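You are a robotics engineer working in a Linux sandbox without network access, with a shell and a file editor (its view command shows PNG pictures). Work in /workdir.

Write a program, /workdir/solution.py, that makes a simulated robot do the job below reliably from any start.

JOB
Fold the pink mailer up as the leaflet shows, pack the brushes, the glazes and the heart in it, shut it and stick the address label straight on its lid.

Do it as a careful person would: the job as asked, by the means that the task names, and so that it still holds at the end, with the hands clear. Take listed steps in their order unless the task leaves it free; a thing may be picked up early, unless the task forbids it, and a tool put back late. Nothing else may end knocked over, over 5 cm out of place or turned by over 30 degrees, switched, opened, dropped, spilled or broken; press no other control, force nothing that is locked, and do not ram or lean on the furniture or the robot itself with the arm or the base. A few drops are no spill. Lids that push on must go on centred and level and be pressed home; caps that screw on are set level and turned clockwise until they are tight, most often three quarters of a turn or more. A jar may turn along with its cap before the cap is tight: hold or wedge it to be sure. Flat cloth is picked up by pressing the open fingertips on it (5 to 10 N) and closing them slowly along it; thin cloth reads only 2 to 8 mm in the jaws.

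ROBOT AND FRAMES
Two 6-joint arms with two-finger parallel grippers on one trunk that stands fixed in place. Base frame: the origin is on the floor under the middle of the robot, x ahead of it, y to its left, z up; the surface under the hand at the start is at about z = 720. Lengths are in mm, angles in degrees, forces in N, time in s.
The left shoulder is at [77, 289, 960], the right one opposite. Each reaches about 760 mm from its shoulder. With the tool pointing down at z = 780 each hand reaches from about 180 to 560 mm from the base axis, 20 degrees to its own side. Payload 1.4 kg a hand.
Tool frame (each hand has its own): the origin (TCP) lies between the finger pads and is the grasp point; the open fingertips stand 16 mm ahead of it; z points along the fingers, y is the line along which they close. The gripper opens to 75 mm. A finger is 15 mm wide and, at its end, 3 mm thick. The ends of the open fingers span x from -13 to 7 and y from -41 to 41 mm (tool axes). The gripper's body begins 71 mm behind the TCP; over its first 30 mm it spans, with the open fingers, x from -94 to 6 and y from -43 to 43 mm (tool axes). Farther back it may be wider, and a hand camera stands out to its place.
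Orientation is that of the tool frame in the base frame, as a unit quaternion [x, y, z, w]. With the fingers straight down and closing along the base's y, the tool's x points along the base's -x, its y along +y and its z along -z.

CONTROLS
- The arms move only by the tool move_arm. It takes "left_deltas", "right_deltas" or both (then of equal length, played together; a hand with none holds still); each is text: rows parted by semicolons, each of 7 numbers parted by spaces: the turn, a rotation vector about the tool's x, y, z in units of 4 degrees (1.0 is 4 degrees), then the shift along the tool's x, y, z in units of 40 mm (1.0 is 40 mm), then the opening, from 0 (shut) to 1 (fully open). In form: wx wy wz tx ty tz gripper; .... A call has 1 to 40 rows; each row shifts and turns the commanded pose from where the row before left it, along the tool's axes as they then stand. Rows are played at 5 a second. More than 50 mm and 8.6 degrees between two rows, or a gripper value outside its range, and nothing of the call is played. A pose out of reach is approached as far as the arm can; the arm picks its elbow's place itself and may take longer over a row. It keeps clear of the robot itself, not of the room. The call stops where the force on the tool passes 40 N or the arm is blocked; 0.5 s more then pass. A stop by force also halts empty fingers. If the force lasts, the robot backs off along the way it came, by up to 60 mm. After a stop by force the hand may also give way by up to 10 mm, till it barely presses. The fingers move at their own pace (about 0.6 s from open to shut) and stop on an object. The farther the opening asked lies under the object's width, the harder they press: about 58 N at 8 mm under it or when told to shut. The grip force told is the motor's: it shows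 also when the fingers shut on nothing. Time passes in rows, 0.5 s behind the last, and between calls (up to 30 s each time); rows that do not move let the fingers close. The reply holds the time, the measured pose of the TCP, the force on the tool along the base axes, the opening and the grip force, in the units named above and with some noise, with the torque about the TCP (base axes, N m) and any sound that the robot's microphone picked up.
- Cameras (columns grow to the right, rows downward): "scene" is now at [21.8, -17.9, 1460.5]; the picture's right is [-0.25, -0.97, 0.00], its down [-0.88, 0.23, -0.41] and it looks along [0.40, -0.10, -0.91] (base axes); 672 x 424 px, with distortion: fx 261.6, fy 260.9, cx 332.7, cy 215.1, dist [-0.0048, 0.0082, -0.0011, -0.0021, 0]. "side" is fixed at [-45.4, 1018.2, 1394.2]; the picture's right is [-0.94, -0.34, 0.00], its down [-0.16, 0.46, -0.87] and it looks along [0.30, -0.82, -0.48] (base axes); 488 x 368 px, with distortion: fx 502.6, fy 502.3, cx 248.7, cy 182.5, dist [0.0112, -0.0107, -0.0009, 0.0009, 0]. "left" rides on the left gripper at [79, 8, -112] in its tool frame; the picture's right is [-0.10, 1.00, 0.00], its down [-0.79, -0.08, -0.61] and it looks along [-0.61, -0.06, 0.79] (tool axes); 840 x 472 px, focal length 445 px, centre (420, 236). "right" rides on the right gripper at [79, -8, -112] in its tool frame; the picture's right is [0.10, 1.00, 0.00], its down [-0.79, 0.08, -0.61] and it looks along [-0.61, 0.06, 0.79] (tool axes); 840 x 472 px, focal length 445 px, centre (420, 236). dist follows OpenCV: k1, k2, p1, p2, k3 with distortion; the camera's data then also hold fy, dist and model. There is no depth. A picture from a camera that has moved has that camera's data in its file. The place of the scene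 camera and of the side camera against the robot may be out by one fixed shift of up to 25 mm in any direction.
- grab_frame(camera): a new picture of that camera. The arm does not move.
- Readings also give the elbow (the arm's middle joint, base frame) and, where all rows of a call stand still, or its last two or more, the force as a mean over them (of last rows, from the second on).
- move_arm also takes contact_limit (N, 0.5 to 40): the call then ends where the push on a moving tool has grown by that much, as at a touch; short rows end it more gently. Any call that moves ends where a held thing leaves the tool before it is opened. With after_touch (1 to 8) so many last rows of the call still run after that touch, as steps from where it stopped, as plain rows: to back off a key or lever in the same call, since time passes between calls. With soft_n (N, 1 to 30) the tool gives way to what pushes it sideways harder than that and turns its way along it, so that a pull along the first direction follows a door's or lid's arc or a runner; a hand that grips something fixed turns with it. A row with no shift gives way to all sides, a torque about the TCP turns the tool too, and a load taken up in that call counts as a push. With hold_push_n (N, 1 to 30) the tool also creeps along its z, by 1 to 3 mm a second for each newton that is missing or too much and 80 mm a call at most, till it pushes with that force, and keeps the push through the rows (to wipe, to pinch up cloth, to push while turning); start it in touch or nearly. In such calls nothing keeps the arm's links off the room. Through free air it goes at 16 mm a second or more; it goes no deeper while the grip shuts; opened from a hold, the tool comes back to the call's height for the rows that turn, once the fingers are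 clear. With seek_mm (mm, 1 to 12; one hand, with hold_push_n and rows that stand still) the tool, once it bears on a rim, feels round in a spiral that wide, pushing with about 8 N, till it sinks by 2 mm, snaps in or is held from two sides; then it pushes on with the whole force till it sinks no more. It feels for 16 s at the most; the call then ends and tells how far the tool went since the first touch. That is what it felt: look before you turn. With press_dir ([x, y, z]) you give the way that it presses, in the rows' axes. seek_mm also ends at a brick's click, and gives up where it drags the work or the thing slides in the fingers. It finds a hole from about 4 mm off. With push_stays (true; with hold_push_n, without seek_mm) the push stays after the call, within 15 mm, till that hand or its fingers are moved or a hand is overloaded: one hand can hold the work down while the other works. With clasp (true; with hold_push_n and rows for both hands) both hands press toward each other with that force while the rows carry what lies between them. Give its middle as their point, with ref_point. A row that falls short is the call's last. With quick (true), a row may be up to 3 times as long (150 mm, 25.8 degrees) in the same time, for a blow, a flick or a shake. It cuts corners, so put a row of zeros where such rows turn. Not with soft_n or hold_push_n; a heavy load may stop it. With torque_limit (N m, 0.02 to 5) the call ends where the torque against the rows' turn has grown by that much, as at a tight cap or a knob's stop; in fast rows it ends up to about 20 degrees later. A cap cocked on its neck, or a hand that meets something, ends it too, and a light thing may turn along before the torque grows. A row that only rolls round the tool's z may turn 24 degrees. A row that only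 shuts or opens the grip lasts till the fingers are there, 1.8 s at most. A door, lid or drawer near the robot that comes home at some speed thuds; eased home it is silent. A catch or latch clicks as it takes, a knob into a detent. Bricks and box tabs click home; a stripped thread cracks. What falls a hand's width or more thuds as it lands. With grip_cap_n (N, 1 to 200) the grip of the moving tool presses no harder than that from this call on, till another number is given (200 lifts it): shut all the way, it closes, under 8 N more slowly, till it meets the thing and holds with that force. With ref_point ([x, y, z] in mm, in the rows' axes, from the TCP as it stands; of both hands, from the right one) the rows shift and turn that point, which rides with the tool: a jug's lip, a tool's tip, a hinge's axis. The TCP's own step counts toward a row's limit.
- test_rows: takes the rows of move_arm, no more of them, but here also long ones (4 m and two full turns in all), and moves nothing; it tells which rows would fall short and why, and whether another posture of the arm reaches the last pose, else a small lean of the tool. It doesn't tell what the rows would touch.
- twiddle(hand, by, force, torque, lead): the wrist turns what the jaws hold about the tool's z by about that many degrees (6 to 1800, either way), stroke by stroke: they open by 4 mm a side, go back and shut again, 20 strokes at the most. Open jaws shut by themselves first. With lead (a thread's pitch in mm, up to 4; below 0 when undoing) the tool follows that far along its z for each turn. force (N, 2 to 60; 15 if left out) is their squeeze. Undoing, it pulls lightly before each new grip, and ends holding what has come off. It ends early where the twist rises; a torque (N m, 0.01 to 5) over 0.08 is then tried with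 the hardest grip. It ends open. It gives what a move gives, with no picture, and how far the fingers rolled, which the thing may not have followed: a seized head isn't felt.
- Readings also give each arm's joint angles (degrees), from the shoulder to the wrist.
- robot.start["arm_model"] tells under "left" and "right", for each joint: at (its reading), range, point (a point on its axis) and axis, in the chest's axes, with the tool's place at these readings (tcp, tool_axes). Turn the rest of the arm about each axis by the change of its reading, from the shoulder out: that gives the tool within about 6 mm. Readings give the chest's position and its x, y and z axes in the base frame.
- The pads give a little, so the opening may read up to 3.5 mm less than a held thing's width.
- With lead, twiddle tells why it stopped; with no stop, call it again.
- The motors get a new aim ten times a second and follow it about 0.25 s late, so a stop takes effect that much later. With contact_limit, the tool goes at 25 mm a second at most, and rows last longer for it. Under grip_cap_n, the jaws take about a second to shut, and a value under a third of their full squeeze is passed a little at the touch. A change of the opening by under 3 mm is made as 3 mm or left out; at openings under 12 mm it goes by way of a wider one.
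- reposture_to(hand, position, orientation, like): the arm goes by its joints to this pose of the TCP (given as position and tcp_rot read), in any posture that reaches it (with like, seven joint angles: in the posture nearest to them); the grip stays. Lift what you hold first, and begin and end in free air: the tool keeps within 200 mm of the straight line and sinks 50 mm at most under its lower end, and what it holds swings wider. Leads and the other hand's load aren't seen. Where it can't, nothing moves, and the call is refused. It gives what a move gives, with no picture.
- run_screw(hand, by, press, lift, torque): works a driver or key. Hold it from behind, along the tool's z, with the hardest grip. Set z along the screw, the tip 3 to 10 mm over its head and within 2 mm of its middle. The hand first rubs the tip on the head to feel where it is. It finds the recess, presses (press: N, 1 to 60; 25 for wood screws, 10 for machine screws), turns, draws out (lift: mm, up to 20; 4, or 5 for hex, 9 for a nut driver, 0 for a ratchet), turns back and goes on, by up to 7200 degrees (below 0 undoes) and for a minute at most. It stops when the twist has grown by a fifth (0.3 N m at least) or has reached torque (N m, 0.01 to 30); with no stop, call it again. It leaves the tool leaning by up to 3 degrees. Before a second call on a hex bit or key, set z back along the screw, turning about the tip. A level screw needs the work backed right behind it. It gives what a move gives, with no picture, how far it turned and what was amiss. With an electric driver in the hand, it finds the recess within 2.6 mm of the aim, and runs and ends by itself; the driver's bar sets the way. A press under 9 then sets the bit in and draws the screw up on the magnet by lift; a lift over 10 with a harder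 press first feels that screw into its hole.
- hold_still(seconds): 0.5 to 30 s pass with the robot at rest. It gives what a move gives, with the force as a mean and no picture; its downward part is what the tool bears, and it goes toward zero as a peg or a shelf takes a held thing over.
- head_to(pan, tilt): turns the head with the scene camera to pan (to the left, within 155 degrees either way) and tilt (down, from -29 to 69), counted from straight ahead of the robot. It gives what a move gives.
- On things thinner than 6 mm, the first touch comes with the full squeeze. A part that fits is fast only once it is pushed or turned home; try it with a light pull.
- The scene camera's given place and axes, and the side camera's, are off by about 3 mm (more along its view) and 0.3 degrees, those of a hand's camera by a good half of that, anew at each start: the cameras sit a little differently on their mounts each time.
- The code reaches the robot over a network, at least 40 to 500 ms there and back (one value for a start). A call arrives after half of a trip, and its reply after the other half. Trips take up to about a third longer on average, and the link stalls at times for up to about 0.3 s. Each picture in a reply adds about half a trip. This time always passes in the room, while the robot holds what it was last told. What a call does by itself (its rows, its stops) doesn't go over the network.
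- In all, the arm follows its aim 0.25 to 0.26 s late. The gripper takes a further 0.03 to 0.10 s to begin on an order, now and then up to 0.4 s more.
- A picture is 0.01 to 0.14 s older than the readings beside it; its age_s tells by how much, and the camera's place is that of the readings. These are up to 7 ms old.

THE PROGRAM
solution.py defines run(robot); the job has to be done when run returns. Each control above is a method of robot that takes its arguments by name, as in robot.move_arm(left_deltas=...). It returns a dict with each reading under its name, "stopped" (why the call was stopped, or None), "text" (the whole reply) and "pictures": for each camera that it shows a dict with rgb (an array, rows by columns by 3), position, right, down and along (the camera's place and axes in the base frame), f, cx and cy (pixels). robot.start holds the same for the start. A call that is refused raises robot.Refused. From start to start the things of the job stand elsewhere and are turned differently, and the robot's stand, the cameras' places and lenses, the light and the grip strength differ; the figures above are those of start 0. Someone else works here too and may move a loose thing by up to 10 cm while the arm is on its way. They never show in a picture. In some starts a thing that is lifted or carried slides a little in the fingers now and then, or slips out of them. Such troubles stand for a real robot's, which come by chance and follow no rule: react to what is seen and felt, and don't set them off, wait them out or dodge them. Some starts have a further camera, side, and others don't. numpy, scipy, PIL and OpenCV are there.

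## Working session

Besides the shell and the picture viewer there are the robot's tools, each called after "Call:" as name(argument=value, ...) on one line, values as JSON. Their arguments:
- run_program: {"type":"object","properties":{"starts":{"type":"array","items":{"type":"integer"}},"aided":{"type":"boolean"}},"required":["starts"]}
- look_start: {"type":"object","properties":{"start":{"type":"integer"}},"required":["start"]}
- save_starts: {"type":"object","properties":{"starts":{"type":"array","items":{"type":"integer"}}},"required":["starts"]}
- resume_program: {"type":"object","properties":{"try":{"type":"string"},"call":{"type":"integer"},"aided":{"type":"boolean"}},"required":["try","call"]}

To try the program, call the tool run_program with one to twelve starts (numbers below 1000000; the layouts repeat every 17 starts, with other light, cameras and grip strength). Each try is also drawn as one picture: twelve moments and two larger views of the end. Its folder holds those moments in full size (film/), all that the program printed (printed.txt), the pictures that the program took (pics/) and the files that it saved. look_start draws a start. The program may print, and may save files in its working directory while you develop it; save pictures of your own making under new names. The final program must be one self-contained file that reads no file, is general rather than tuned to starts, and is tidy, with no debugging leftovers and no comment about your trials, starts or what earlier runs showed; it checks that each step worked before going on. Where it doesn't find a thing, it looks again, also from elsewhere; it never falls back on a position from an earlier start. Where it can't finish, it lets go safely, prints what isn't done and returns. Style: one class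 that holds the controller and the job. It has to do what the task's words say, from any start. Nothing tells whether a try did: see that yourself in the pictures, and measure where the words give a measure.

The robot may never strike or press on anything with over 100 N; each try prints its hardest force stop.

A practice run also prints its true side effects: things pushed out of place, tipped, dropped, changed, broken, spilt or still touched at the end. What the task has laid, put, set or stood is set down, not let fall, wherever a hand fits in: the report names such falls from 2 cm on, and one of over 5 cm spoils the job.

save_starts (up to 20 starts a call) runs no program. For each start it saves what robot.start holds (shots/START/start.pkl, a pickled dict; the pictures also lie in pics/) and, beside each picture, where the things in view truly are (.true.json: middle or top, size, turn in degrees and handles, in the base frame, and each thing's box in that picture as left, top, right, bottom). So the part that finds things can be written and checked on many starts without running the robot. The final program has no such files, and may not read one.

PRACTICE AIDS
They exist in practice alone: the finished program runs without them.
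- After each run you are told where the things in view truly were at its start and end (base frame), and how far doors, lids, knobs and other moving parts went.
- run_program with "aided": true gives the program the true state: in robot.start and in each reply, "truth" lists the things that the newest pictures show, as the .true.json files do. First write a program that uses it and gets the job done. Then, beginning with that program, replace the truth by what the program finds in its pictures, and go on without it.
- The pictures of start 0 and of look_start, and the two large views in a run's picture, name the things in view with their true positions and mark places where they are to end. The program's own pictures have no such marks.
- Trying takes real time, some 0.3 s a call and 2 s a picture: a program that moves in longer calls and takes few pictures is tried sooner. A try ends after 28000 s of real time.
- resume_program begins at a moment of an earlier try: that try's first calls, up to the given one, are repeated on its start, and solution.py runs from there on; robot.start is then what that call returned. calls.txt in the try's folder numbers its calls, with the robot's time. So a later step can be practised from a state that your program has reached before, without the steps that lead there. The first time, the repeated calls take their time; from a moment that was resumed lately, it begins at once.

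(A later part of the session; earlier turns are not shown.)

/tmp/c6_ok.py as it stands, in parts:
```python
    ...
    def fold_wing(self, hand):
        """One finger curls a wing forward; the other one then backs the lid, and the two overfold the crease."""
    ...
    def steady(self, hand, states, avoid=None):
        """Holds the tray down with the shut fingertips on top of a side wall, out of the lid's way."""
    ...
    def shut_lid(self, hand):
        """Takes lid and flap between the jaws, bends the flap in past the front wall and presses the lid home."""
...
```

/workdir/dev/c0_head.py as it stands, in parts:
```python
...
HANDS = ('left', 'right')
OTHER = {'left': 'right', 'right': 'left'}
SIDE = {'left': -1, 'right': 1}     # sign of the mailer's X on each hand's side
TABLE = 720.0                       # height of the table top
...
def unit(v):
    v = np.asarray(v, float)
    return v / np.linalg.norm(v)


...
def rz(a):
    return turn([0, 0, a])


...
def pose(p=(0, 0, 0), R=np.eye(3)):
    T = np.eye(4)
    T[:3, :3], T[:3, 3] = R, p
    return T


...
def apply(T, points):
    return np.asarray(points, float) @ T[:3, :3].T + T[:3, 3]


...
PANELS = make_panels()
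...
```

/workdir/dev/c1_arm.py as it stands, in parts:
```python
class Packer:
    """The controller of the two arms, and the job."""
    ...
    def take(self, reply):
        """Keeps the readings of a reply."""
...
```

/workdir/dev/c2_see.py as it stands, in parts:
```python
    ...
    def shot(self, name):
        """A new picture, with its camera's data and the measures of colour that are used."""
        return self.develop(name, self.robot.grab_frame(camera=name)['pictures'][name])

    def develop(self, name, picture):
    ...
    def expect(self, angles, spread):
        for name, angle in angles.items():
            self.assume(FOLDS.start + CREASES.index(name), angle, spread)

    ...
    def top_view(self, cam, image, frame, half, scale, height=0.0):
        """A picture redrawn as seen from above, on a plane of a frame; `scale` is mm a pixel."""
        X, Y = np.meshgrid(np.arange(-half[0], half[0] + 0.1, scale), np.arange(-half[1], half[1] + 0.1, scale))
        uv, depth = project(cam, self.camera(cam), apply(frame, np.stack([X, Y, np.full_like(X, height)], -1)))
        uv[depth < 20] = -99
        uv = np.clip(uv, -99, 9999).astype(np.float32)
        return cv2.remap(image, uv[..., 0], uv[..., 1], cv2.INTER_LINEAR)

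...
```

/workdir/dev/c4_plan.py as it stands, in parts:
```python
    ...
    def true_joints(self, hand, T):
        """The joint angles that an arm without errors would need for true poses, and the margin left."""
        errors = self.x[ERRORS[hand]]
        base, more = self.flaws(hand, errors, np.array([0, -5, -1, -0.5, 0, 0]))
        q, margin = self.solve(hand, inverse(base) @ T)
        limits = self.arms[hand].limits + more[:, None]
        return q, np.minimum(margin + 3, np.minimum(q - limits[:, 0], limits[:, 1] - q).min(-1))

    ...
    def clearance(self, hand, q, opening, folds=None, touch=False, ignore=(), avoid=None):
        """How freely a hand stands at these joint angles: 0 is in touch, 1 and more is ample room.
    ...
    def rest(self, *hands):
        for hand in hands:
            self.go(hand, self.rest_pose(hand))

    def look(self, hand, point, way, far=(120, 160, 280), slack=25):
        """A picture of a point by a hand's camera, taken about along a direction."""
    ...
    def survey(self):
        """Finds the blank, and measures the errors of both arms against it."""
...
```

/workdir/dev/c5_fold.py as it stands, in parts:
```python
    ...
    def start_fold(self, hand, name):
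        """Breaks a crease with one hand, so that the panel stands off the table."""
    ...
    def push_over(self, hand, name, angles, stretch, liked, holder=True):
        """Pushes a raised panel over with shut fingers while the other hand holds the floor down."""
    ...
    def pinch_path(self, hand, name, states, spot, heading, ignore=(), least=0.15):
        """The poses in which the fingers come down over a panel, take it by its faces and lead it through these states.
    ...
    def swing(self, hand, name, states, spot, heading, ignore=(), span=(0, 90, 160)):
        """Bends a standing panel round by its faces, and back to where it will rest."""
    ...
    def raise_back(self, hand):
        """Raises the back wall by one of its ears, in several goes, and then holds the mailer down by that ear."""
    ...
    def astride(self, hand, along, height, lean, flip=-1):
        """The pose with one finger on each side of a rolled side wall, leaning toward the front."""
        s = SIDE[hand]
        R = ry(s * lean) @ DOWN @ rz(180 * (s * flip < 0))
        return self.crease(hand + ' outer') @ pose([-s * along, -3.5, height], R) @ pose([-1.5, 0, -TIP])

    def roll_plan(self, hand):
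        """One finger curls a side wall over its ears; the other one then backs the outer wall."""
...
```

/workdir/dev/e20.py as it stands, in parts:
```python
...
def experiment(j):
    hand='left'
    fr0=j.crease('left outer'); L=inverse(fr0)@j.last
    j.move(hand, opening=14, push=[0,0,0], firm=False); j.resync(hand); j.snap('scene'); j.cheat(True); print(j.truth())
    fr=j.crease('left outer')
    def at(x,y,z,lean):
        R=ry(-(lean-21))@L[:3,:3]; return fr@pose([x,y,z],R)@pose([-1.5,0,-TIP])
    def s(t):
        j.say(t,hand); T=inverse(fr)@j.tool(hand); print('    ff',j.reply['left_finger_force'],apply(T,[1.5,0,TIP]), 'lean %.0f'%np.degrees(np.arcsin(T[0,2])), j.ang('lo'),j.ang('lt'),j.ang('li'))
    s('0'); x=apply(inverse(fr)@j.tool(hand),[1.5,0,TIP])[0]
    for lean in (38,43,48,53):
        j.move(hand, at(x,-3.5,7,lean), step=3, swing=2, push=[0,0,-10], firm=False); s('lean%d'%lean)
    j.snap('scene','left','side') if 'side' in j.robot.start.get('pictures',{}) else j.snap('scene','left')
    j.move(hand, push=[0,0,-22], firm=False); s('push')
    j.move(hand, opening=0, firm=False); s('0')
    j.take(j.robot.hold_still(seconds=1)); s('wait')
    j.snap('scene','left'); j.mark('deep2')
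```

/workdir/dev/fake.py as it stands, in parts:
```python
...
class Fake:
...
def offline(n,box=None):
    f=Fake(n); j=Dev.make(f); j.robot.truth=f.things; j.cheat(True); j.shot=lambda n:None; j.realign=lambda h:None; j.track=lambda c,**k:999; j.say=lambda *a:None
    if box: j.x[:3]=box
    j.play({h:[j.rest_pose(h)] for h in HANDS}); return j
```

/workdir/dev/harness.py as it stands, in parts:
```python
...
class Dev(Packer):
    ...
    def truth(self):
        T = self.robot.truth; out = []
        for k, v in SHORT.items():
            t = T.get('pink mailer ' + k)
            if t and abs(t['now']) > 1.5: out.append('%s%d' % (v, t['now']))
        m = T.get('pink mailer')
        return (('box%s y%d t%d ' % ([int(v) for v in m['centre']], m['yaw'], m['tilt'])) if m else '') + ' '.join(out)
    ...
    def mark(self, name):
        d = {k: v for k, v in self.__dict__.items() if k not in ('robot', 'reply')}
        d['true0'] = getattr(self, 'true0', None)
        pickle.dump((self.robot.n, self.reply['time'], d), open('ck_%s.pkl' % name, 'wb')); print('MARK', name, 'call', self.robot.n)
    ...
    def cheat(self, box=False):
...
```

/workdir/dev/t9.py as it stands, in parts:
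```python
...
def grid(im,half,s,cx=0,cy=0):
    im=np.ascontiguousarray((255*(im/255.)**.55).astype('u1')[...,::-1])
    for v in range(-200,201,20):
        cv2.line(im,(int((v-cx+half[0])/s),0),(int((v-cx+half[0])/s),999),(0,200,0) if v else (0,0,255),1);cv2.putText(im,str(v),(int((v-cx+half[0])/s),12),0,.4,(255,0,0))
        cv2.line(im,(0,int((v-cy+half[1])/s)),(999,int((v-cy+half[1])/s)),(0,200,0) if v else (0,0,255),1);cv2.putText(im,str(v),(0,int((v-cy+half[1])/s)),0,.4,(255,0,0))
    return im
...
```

```bash
cd /workdir && cat dev/fake.py && ls dev shots/0 shots/0/pics
```

```text
"""offline stand-in robot: ideal kinematics, no physics; for syntax/planner checks"""
import pickle,json,glob,sys,time,os
exec(''.join(open(f).read() for f in sorted(glob.glob('/workdir/dev/c[0-9]_*.py')))+open('/workdir/dev/harness.py').read())
class Fake:
    Refused=RuntimeError
    def __init__(s,n):
        s.start=pickle.load(open(f'/workdir/shots/{n}/start.pkl','rb')); s.r=dict(s.start); s.j=Packer(s)
        s.T={h:s.j.arms[h].read for h in HANDS}; s.things={}
        for f in glob.glob(f'/workdir/shots/{n}/pics/*.true.json'):
            for t in json.load(open(f))['things']: s.things[t['name']]=t
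        g=s.things.get('glazes')
        if 'goods board' not in s.things and g: s.things['goods board']=dict(name='goods board',centre=g['centre'],size=[170,240,10],yaw=g['yaw'],foot_top_z=[720,730])
        l=s.things.get('address label')
        if 'label feeder' not in s.things and l: s.things['label feeder']=dict(name='label feeder',centre=apply(pose(l['centre'],rz(l['yaw'])),[0,44.8,0]),size=[120,118,75],yaw=l['yaw'],foot_top_z=[720,795])
    def move_arm(s,**k):
        for h in HANDS:
            if h+'_deltas' in k:
                for row in k[h+'_deltas'].split(';'):
                    v=np.array(row.split(),float); assert np.linalg.norm(v[:3])*4<8.6 and np.linalg.norm(v[3:6])*40<50
                    s.T[h]=s.T[h]@pose(v[3:6]*40,turn(v[:3]*4))
                q=s.j.solve(h,s.T[h])[0]
                s.r.update({h+'_joint angles':list(np.insert(q,2,0)),h+'_position':s.T[h][:3,3],h+'_tcp_rot':Rotation.from_matrix(s.T[h][:3,:3]).as_quat(),h+'_opening':v[6]*75})
        s.r.update(stopped=None,text=''); return dict(s.r)
    def hold_still(s,**k): return dict(s.r)
    def grab_frame(s,**k): return {}
def offline(n,box=None):
    f=Fake(n); j=Dev.make(f); j.robot.truth=f.things; j.cheat(True); j.shot=lambda n:None; j.realign=lambda h:None; j.track=lambda c,**k:999; j.say=lambda *a:None
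    if box: j.x[:3]=box
    j.play({h:[j.rest_pose(h)] for h in HANDS}); return j
dev:
base.py
c0_head.py
c1_arm.py
c2_see.py
c3_move.py
c4_plan.py
c5_fold.py
c6_lid.py
c7_pack.py
c8_label.py
dry.py
e1.py
e10.py
e11.py
e12.py
e13.py
e14.py
e15.py
e16.py
e17.py
e18.py
e19.py
e2.py
e20.py
e21.py
e22.py
e23.py
e24.py
e25.py
e26.py
e27.py
e28.py
e29.py
e3.py
e30.py
e31.py
e32.py
e33.py
e34.py
e35.py
e4.py
e5.py
e6.py
e7.py
e8.py
e9.py
fake.py
harness.py
last.sh
lay.py
mk.sh
mont.py
old
p1.py
p2.py
rect.py
t1.py
t10.py
t11.py
t12.py
t13.py
t14.py
t15.py
t2.py
t20.py
t21.py
t3.py
t4.py
t5.py
t6.py
t7.py
t8.py
t9.py

shots/0:
pics
start.pkl

shots/0/pics:
000_left.json
000_left.png
000_left.true.json
000_right.json
000_right.png
000_right.true.json
000_scene.json
000_scene.png
000_scene.true.json
000_side.json
000_side.png
000_side.true.json
```

```bash
cd /workdir
cat > dev/t3.py <<'E'
exec(open('fake.py').read())
tiles=[]
for n in range(17):
    f=Fake(n); j=f.j
    cam=j.develop('scene',f.start['pictures']['scene'])
    v=j.top_view(cam,cam.raw,pose([520,0,TABLE],rz(-90)),(700,420),3.0)[::-1].copy()
    def px(p): return (int((-p[1]+700)/3),int((520+420-p[0])/3))
    for p in PANELS.values():
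        c=apply(pose([385,0,0],rz(-90)),[(*q,0) for q in p[3]])
        cv2.polylines(v,[np.array([px(q) for q in c])],True,(255,255,0),1)
    cv2.putText(v,str(n),(5,25),0,0.9,(255,0,0),2)
    tiles.append(v)
tiles.append(tiles[0]*0)
for k in range(2):
    im=np.vstack([np.hstack(tiles[9*k+3*r:9*k+3*r+3]) for r in range(3)])
    cv2.imwrite(f'/tmp/lay{k}.png',im[...,::-1])
E
cd dev && python3 t3.py; for f in e13 e14 e15 e16 e17 e22 e24 e28 e29 e30 e31 e32 e34; do echo "--- $f"; cat $f.py; done
```

```text
--- e13
CK='/workdir/runs/012_start8/ck_cal.pkl'
def experiment(j):
    j.snap('scene'); j.WHY=0.4
    for h in HANDS:
        j.start_fold(h,h+' back ear'); j.rest(h); j.snap('scene'); j.cheat(True)
    j.mark('ears15')
    for h in HANDS:
        s=SIDE[h]; n=h+' back ear'
        j.push_over(h,n,(j.angles()[n],35,60,90,120,150,175),[(s*150,76),(s*150,94)],[(-35*s,0),(0,0)])
        j.expect({n:90},5); j.rest(h); j.let_go(OTHER[h]); j.snap('scene'); j.cheat(True); print(j.truth())
    j.mark('ears90')
--- e14
CK='/workdir/runs/024_start8/ck_ears90.pkl'
def experiment(j):
    j.WHY=0.4
    j.start_fold('right','front'); j.rest('right'); j.snap('scene'); j.cheat(True)
    j.push_over('right','front',(j.angles()['front'],30,50,70,90,110,125,140),[(20,-121.9),(70,-121.9)],[(-10,25),(-15,0)])
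    j.expect({'front':77},5); j.rest('right'); j.let_go('left'); j.snap('scene'); j.cheat(True); print(j.truth())
    j.mark('front77')
    for h in HANDS:
        s=SIDE[h]; n=h+' front ear'
        j.swing(h,n,[{n:a,'front':86} for a in (35,70,100,130,155,88)],[np.sort([s*125,s*131,s*140]),(-98,-94,-90)],(45,90,135),['front'])
        j.rest(h); j.let_go(OTHER[h]); j.snap('scene'); j.cheat(True); print(j.truth())
        j.mark(h+'_ear')
    for h in HANDS:
        j.start_fold(h,h+' inner'); j.rest(h); j.snap('scene'); j.cheat(True)
    print(j.truth()); j.mark('inner15')
def DRY(j): j.expect({'left back ear':99,'right back ear':99},1)
--- e15
CK='/workdir/runs/025_start8/ck_front77.pkl'
def experiment(j):
    j.WHY=0.4
    for h in HANDS:
        s=SIDE[h]; n=h+' front ear'
        j.swing(h,n,[{n:a,'front':86} for a in (35,70,100,130,158,88)],[np.sort([s*125,s*131,s*140]),(-98,-94,-90)],(45,90,135),['front'])
        j.rest(h); j.let_go(OTHER[h]); j.snap('scene'); j.cheat(True); print(j.truth())
    j.mark('ears')
    for h in HANDS:
        j.start_fold(h,h+' inner'); j.rest(h); j.snap('scene'); j.cheat(True)
    print(j.truth()); j.mark('inner15')
def DRY(j): j.expect({'left back ear':99,'right back ear':99,'front':78},1)
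--- e16
CK='/workdir/runs/026_start8/ck_inner15.pkl'
def experiment(j):
    j.WHY=0.6; j.snap('scene'); j.cheat(True)
    j.drag('left','left back ear',np.array([378,-15,-98.])); j.rest('left'); j.snap('scene'); j.cheat(True); j.mark('placed')
    j.raise_back('right'); j.snap('scene'); j.cheat(True); print(j.truth()); j.mark('back90')
    j.roll('left'); j.rest('left'); j.snap('scene'); print(j.truth()); j.mark('rolled1')
def DRY(j): j.expect({'left back ear':99,'right back ear':99,'front':78,'left front ear':80,'right front ear':80,'left inner':16,'right inner':15},1)
--- e17
CK='/workdir/runs/027_start8/ck_placed.pkl'
def experiment(j):
    j.WHY=0.6; j.snap('scene'); j.cheat(True)
    j.raise_back('right'); j.snap('scene'); j.cheat(True); print(j.truth()); j.mark('back90')
    j.roll('left'); j.rest('left'); j.snap('scene'); print(j.truth()); j.mark('rolled1')
def DRY(j): j.expect({'left back ear':99,'right back ear':99,'front':78,'left front ear':80,'right front ear':80,'left inner':16,'right inner':15},1); j.x[:3]=379,-14,-98
--- e22
CK='/workdir/runs/029_start8/ck_back90.pkl'
def experiment(j):
    hand='left'; j.WHY=0.6
    def s(t):
        j.say(t,hand); j.cheat(True); T=inverse(j.crease('left outer'))@j.tool(hand); print('    ff',j.reply['left_finger_force'],apply(T,[1.5,0,TIP]), 'lean %.0f'%np.degrees(np.arcsin(T[0,2])), j.ang('lo'),j.ang('lt'),j.ang('li'))
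    j.roll(hand); s('sq'); j.mark('sq')
    j.seat(hand); s('seat'); j.snap('scene','left')
    j.move(hand, opening=0, grip_cap_n=10, firm=False); j.take(j.robot.hold_still(seconds=1)); s('cap10')
    j.move(hand, push=[0,0,-25], firm=False); s('push')
    j.move(hand, opening=0, grip_cap_n=200, firm=False); j.take(j.robot.hold_still(seconds=1)); s('full')
    j.snap('scene','left'); j.mark('deep'); print(j.truth())
--- e24
CK='/workdir/runs/034_start8/ck_sq.pkl'
def experiment(j):
    hand='left'; j.WHY=0.6
    def s(t):
        j.say(t,hand); j.cheat(True); T=inverse(j.crease('left outer'))@j.tool(hand); print('    ff',j.reply['left_finger_force'],apply(T,[1.5,0,TIP]), 'lean %.0f'%np.degrees(np.arcsin(T[0,2])), j.ang('lo'),j.ang('lt'),j.ang('li'))
    j.move(hand, opening=16, firm=False); s('16')
    C=j.crease('back'); G=j.arms['right'].goal
    j.move('right', C@pose(R=rx(9))@inverse(C)@G, step=3, swing=2); j.snap('scene'); print(j.truth())
    j.move(hand, j.astride(hand, 26, 20, 46), push=[0, 0, -5], step=4, swing=2, firm=False); s('mid')
    j.move(hand, j.astride(hand, 26, 12, 46), push=[0, 0, -10], step=4, swing=2, firm=False); s('deep'); j.mark('deep')
    j.move(hand, push=[0,0,-18], firm=False); s('push')
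    for k in range(3):
        j.move(hand, opening=0, grip_cap_n=12, firm=False); j.take(j.robot.hold_still(seconds=1)); s('cap')
        j.move(hand, opening=15, firm=False); s('open')
    j.snap('scene','right'); print(j.truth())
--- e28
CK='/workdir/runs/039_start8/ck_left_done.pkl'
def experiment(j):
    j.WHY=0.6; j.snap('scene'); j.cheat(True); j.expect({'front':88},1); print(j.truth())
    n='right front ear'
    j.swing('right',n,[{n:a} for a in (80,110,140,162,125,92)],[(130,136,140),(-108,-104,-100)],(40,90,140),ignore=['front'],holder=False)
    j.rest('right'); j.snap('scene'); j.cheat(True); print(j.truth()); j.mark('ear')
    j.roll('right'); j.mark('sq2')
    if j.ang('ro')<80: return
    print(j.seat('right')); j.snap('scene','right'); print(j.truth())
    for h in HANDS:
        j.arms[h].bearing=np.array([1.5,0,TIP]); j.move(h, opening=30, push=[0,0,0], firm=False); j.move(h, pose([0,0,70])@j.arms[h].goal, step=10); j.rest(h)
    j.snap('scene'); j.cheat(True); print(j.truth()); j.mark('tray')
--- e29
CK='/workdir/runs/040_start8/ck_tray.pkl'
def experiment(j):
    j.WHY=0.6; j.snap('scene'); j.cheat(True)
    for h in HANDS:
        j.fold_wing(h)
        j.rest(h); j.let_go(OTHER[h]); j.snap('scene'); j.cheat(True); print(j.truth())
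    j.mark('wings')
TRAY={'front':89,'back':89,**{h+' '+p:90 for h in HANDS for p in ('front ear','back ear','outer','top','inner')}}
def DRY(j): j.expect(TRAY,1); j.x[:3]=383,-9,-104
--- e30
CK='/workdir/runs/041_start8/ck_wings.pkl'
def experiment(j):
    j.WHY=0.6; j.snap('scene'); j.cheat(True); j.rest('left')
    states=[{'flap':a,'lid':b} for a,b in ((20,0),(50,-16),(75,-32),(100,-48),(122,-60),(148,-72),(118,-55),(85,-38))]
    j.steady('left',[{}]); path=j.pinch_path('right','flap',states,[(-20,35,58),(276,282,286)],(-125,-90,-55))
    j.pinch('right',*path[:3])
    for st,T in zip(states[1:],path[3:]):
        j.move('right',T,step=8,swing=6); j.say('%d'%st['flap'],'right')
        if st['flap']==148: j.robot.hold_still(seconds=3); j.snap('side')
    j.unpinch('right'); j.expect(states[-1],5)
    j.rest('right'); j.let_go('left'); j.snap('scene'); j.cheat(True); print(j.truth()); j.mark('flap')
TRAY={'front':89,'back':89,'left wing':86,'right wing':86,**{h+' '+p:90 for h in HANDS for p in ('front ear','back ear','outer','top','inner')}}
def DRY(j): j.expect(TRAY,1); j.x[:3]=383,-9,-104
--- e31
CK='/workdir/runs/042_start8/ck_flap.pkl'
def experiment(j):
    j.WHY=0.6; j.snap('scene'); j.cheat(True)
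    for n in GOODS:
        j.pack('left',n); j.rest('left'); j.snap('scene'); print(j.truth()[:30], j.goods()); j.cheat(True)
        for k in GOODS:
            if np.linalg.norm(j.places[k][:2,3]-j.x[:2])<100: j.things.pop(k,0)
    j.mark('packed')
TRAY={'lid':-32,'flap':81,'front':89,'back':89,'left wing':86,'right wing':86,**{h+' '+p:90 for h in HANDS for p in ('front ear','back ear','outer','top','inner')}}
def DRY(j):
    Dev.cheat(j); j.expect(TRAY,1); j.x[:3]=388,-11,-102
    for h in HANDS: j.rest(h)
--- e32
CK='/workdir/runs/043_start8/ck_packed.pkl'
def experiment(j):
    j.WHY=0.6; j.snap('scene'); j.cheat(True)
    for k in GOODS: j.things.pop(k,0)
    j.shut_lid('right'); j.rest('right'); j.robot.hold_still(seconds=10); j.snap('scene','side'); print(j.truth(), j.goods()); j.cheat(True)
    j.mark('shut')
TRAY={'lid':-32,'flap':81,'front':89,'back':89,'left wing':86,'right wing':86,**{h+' '+p:90 for h in HANDS for p in ('front ear','back ear','outer','top','inner')}}
def DRY(j):
    Dev.cheat(j); j.expect(TRAY,1); j.x[:3]=391,-12,-102
    for h in HANDS: j.rest(h)
--- e34
CK='/workdir/runs/012_start8/ck_cal.pkl'
def lab(j,tag):
    j.snap('right'); t=j.robot.truth['address label']; T=j.tool('right'); print(tag,{k:v for k,v in t.items() if k not in('name','box')},'tip',apply(T,[1.5,0,TIP]),'o%.1f'%j.arms['right'].opening,j.arms['right'].force)
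def experiment(j):
    j.WHY=0.6; j.snap('scene'); j.cheat(True); h='right'
    t=j.robot.truth['address label']; L=pose(t['centre'],rz(t['yaw']))
    def plan(hd,pitch,flip):
        T=L@pose([0,-26,0],rz(hd)@rx(-90-pitch)@rz(90 if flip>0 else -90)@rz(90))@pose([-1.5,0,-TIP])
        return [T@pose([0,0,-40]),T]
    v=j.choose(h,plan,[(-20,0,20),(25,30,40),(-1,0,1)],[dict(opening=30),dict(opening=30,ignore=['feeder'])]); j.note('label',v)
    A,T=plan(*v); print(T[:3,:3].round(2))
    j.go(h,A,30); j.move(h,T,step=6); j.settle(h); lab(j,'at')
    j.move(h,opening=14); lab(j,'half'); j.mark('half')
    j.move(h,opening=0,grip_cap_n=200); lab(j,'shut')
    for z in (8,20,40,70):
        j.move(h,pose([0,0,z])@T,step=4,firm=False); lab(j,'up%d'%z)
    j.snap('side'); j.mark('label_held')
    j.move(h,opening=20); lab(j,'open'); j.robot.hold_still(seconds=3); lab(j,'open+3')
```

View /tmp/lay0.png

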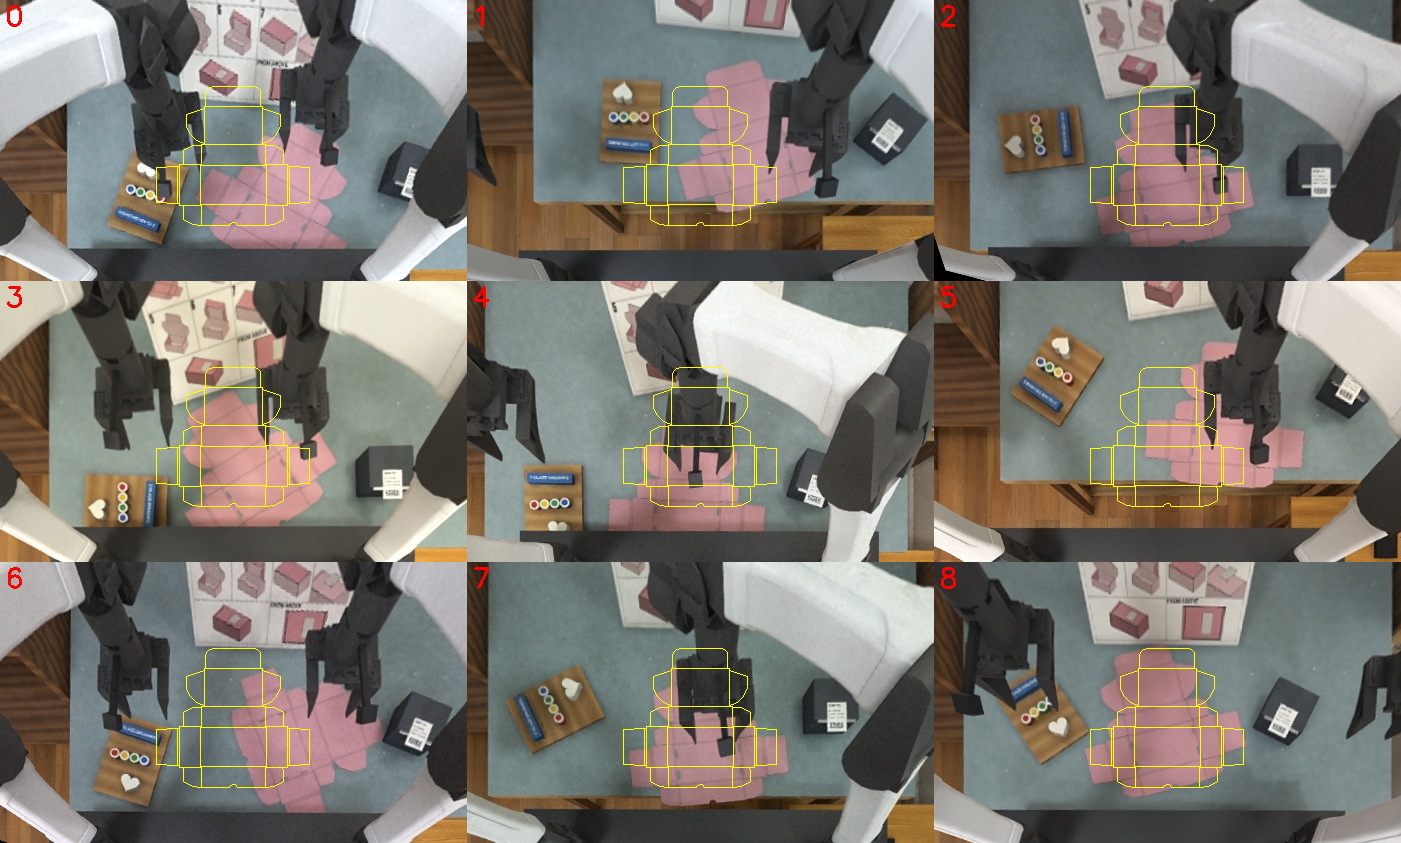

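View /tmp/lay1.png

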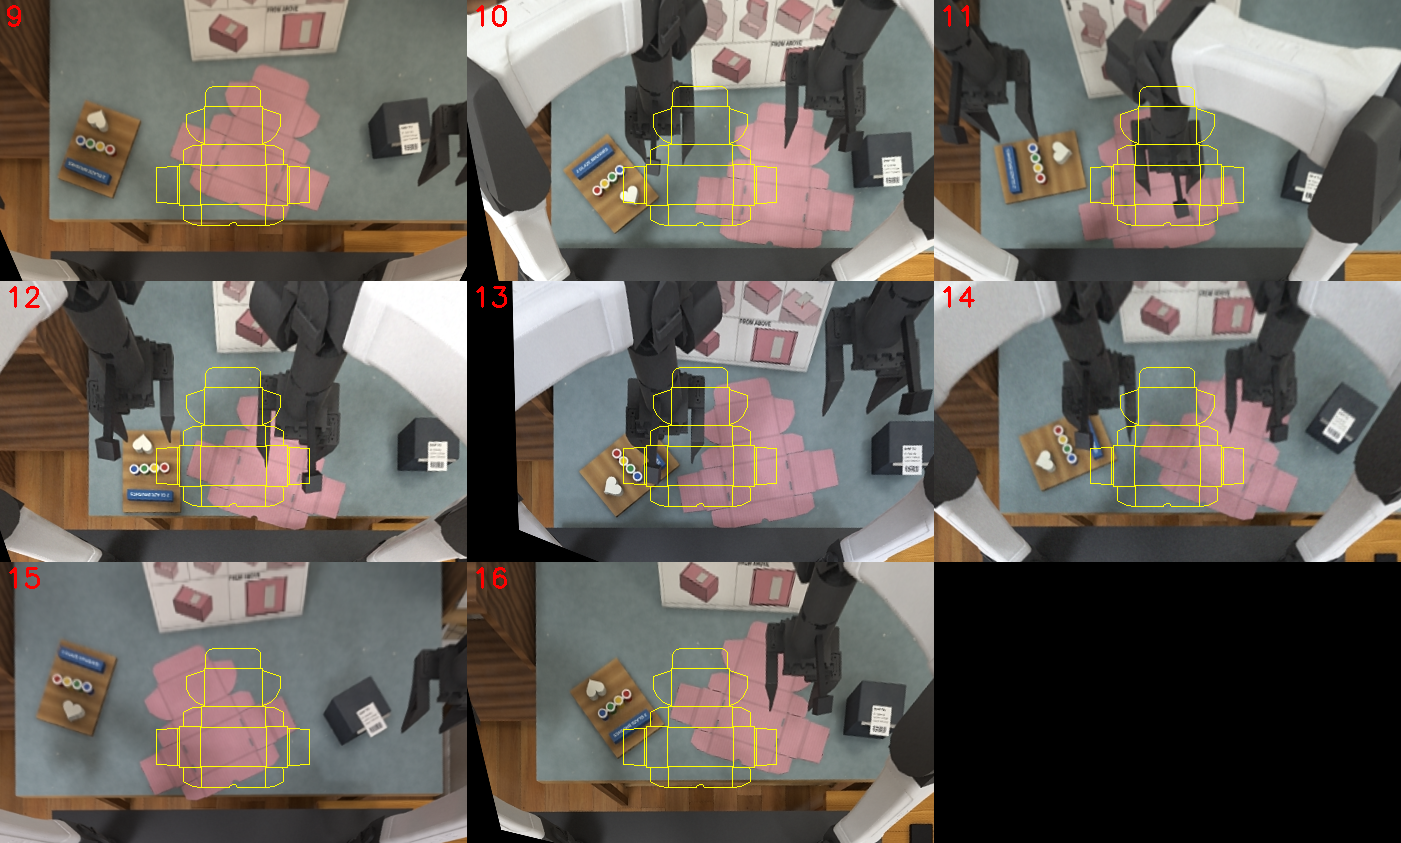

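```bash
cd /workdir/dev && cat > map1.py <<'E'
import os; os.environ['OMP_NUM_THREADS']='1'; os.environ['OPENBLAS_NUM_THREADS']='1'
exec(open('fake.py').read())
TRAY={'front':89,'back':89,**{h+' '+p:90 for h in HANDS for p in ('front ear','back ear','outer','top','inner')}}
def rooms(place):
    j=offline(8,place); j.things={}; out={}; cur=[]
    def choose(hand,plan,ranges,stages,merit=None,avoid=None,start=None,least=0.15,jumps=None):
        v=Packer.choose(j,hand,plan,ranges,stages,merit,avoid,start,-1e9,jumps); cur.append(j.room); return v
    j.choose=choose; j.note=lambda *a:None; j.snap=lambda *a:None; j.mark=lambda *a:None
    def go(hand,T,opening=None):
        j.arms[hand].goal=T
        if opening is not None: j.arms[hand].grip=opening/75
    j.go=go
    def move(hand,*path,opening=None,**k):
        if path: j.arms[hand].goal=path[-1]
        if opening is not None: j.arms[hand].grip=opening/75
    j.move=move; j.settle=lambda *a,**k:None; j.pry=lambda g:True
    def step(name,f,rest=True):
        del cur[:]
        f(); out[name]=[round(c,1) for c in cur]
        if rest: j.rest(*HANDS)
    for h in HANDS:
        s=SIDE[h]; n=h+' back ear'
        step('pry '+h[0]+'be',lambda:j.start_fold(h,n))
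        step('push '+h[0]+'be',lambda:j.push_over(h,n,(15,35,60,90,120,150,165),[(s*150,76),(s*150,94)],[(-35*s,0),(0,0)])); j.expect({n:95},1)
    for h in HANDS:
        s=SIDE[h]
        step('pry F'+h[0],lambda:j.start_fold(h,'front'))
        step('push F'+h[0],lambda:j.push_over(h,'front',(15,30,50,70,90,110,125,140),[(20*s,-121.9),(70*s,-121.9)],[(-10*s,25),(-15*s,0)])); j.expect({'front':0},1)
    j.expect({'front':78},1)
    for h in HANDS:
        s=SIDE[h]; n=h+' front ear'
        step('swing '+h[0]+'fe',lambda:j.swing(h,n,[{n:a,'front':86} for a in (35,70,100,130,158,88)],[np.sort([s*130,s*136,s*140]),(-108,-104,-100)],(40,90,140),['front']))
    for h in HANDS: step('pry '+h[0]+'i',lambda:j.start_fold(h,h+' inner'))
    for h in HANDS:
        o=OTHER[h]; j.expect({'back':0,**{g+' '+p:a for g in HANDS for p,a in (('outer',0),('top',0),('inner',15))}},1)
        step('back '+o[0],lambda:j.raise_back(o),False)
        def roll(h):
            path=j.roll_plan(h)[0]; T=j.astride(h,28,10,47); j.go(h,T,13)
            q,m=j.true_joints(h,np.array([T])); cur.append(min(m[0]/8,j.clearance(h,q,13,touch='card',ignore=[h+' '+p for p in ('outer','top','inner','front ear','back ear')]+['front'])[0]))
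            j.expect({h+' '+p:90 for p in ('outer','top','inner')},1)
        step('roll1 '+h[0],lambda:roll(h),False); j.rest(o)
        step('roll2 '+o[0],lambda:roll(o))
    j.expect(TRAY,1)
    for h in HANDS: step('wing '+h[0],lambda:j.fold_wing(h))
    states=[{'flap':a,'lid':b} for a,b in ((20,0),(50,-16),(75,-32),(100,-48),(122,-60),(148,-72),(118,-55),(85,-38))]
    for h in HANDS:
        s=SIDE[h]
        step('flap '+h[0],lambda:(j.steady(OTHER[h],[{}]),j.pinch_path(h,'flap',states,[np.sort([-20*s,35*s,58*s]),(276,282,286)],(-125,-90,-55))))
    j.expect({'lid':-32,'flap':81},1)
    for h in HANDS: step('shut '+h[0],lambda:j.shut_lid(h))
    return out
if __name__=='__main__':
    part=int(sys.argv[1]); grid=[(x,y,a) for a in (-90,-105,-75) for x in (380,340,420,460,300) for y in (0,-80,-160) if not (y==0 and a==-75)]
    for p in grid[part::2]:
        t=time.time(); r=rooms(p); pickle.dump(r,open('/tmp/map_%d_%d_%d.pkl'%p,'wb')); print(p,int(time.time()-t),r,flush=True)
E
(nohup python3 map1.py 0 > /tmp/map0.log 2>&1 &); (nohup python3 map1.py 1 > /tmp/map1.log 2>&1 &); sleep 150; cat /tmp/map0.log /tmp/map1.log
```

```text
(380, 0, -90) 79 {'pry lbe': [np.float64(2.4)], 'push lbe': [np.float64(1.1), np.float64(2.1)], 'pry rbe': [np.float64(2.5)], 'push rbe': [np.float64(1.1), np.float64(3.2)], 'pry Fl': [np.float64(1.1)], 'push Fl': [np.float64(0.3), np.float64(1.0)], 'pry Fr': [np.float64(1.1)], 'push Fr': [np.float64(0.4), np.float64(1.1)], 'swing lfe': [np.float64(2.8), np.float64(1.0)], 'swing rfe': [np.float64(2.8), np.float64(1.7)], 'pry li': [np.float64(1.0)], 'pry ri': [np.float64(1.0)], 'back r': [np.float64(0.8), np.float64(1.1), np.float64(1.0)], 'roll1 l': [np.float64(1.1), np.float64(1.8)], 'roll2 r': [np.float64(1.1), np.float64(1.8)], 'back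 l': [np.float64(0.8), np.float64(1.4), np.float64(1.0)], 'roll1 r': [np.float64(1.1), np.float64(1.8)], 'roll2 l': [np.float64(1.1), np.float64(1.8)], 'wing l': [np.float64(2.3), np.float64(0.9)], 'wing r': [np.float64(2.3), np.float64(0.8)], 'flap l': [np.float64(2.1), np.float64(1.1)], 'flap r': [np.float64(2.1), np.float64(1.2)], 'shut l': [np.float64(0.1), np.float64(2.1)], 'shut r': [np.float64(0.1), np.float64(2.1)]}
(380, -80, -90) 79 {'pry lbe': [np.float64(2.0)], 'push lbe': [np.float64(1.0), np.float64(0.9)], 'pry rbe': [np.float64(2.6)], 'push rbe': [np.float64(1.1), np.float64(3.0)], 'pry Fl': [np.float64(2.1)], 'push Fl': [np.float64(0.3), np.float64(1.2)], 'pry Fr': [np.float64(1.1)], 'push Fr': [np.float64(0.3), np.float64(1.0)], 'swing lfe': [np.float64(1.2), np.float64(1.1)], 'swing rfe': [np.float64(3.1), np.float64(1.1)], 'pry li': [np.float64(1.0)], 'pry ri': [np.float64(1.0)], 'back r': [np.float64(0.6), np.float64(1.5), np.float64(1.1)], 'roll1 l': [np.float64(1.1), np.float64(1.8)], 'roll2 r': [np.float64(1.1), np.float64(1.8)], 'back l': [np.float64(-0.1), np.float64(1.2), np.float64(0.3)], 'roll1 r': [np.float64(1.1), np.float64(1.8)], 'roll2 l': [np.float64(1.0), np.float64(1.8)], 'wing l': [np.float64(1.0), np.float64(1.1)], 'wing r': [np.float64(2.2), np.float64(0.9)], 'flap l': [np.float64(2.1), np.float64(1.2)], 'flap r': [np.float64(2.1), np.float64(1.3)], 'shut l': [np.float64(0.1), np.float64(2.1)], 'shut r': [np.float64(0.1), np.float64(2.1)]}
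```

```bash
cd /workdir/dev && cat mk.sh && cat > e40.py <<'E'
CK=None
def experiment(j):
    data=[]
    def keep(tag,cam):
        data.append(dict(tag=tag,cam={k:v for k,v in cam.__dict__.items() if k not in('rgb','light','pink','hidden')},x=j.x.copy(),P=j.P.copy(),truth=dict(j.robot.truth),q={h:j.arms[h].q for h in HANDS}))
        pickle.dump(data,open('data.pkl','wb'))
    j.take(j.robot.head_to(pan=0,tilt=62))
    j.survey(); keep('scene',j.shot('scene')); print(j.x[:3],j.truth()); j.cheat(); j.mark('cal')
    T=j.robot.truth
    for h,n,far in (('left','glazes',(180,230,300)),('right','address label',(120,170,260))):
        p=np.array(T[n]['centre']); d=p-j.arms[h].base; d[2]=0
        try: keep(n,j.look(h,p,unit(d)*0.45+[0,0,-1],far))
        except Failed as e: print('no look',n,e)
E
bash mk.sh e40.py
```

```text
#!/bin/bash
cd /workdir/dev; cat c[0-9]_*.py harness.py $1 > ../solution.py; python3 -m py_compile ../solution.py
```

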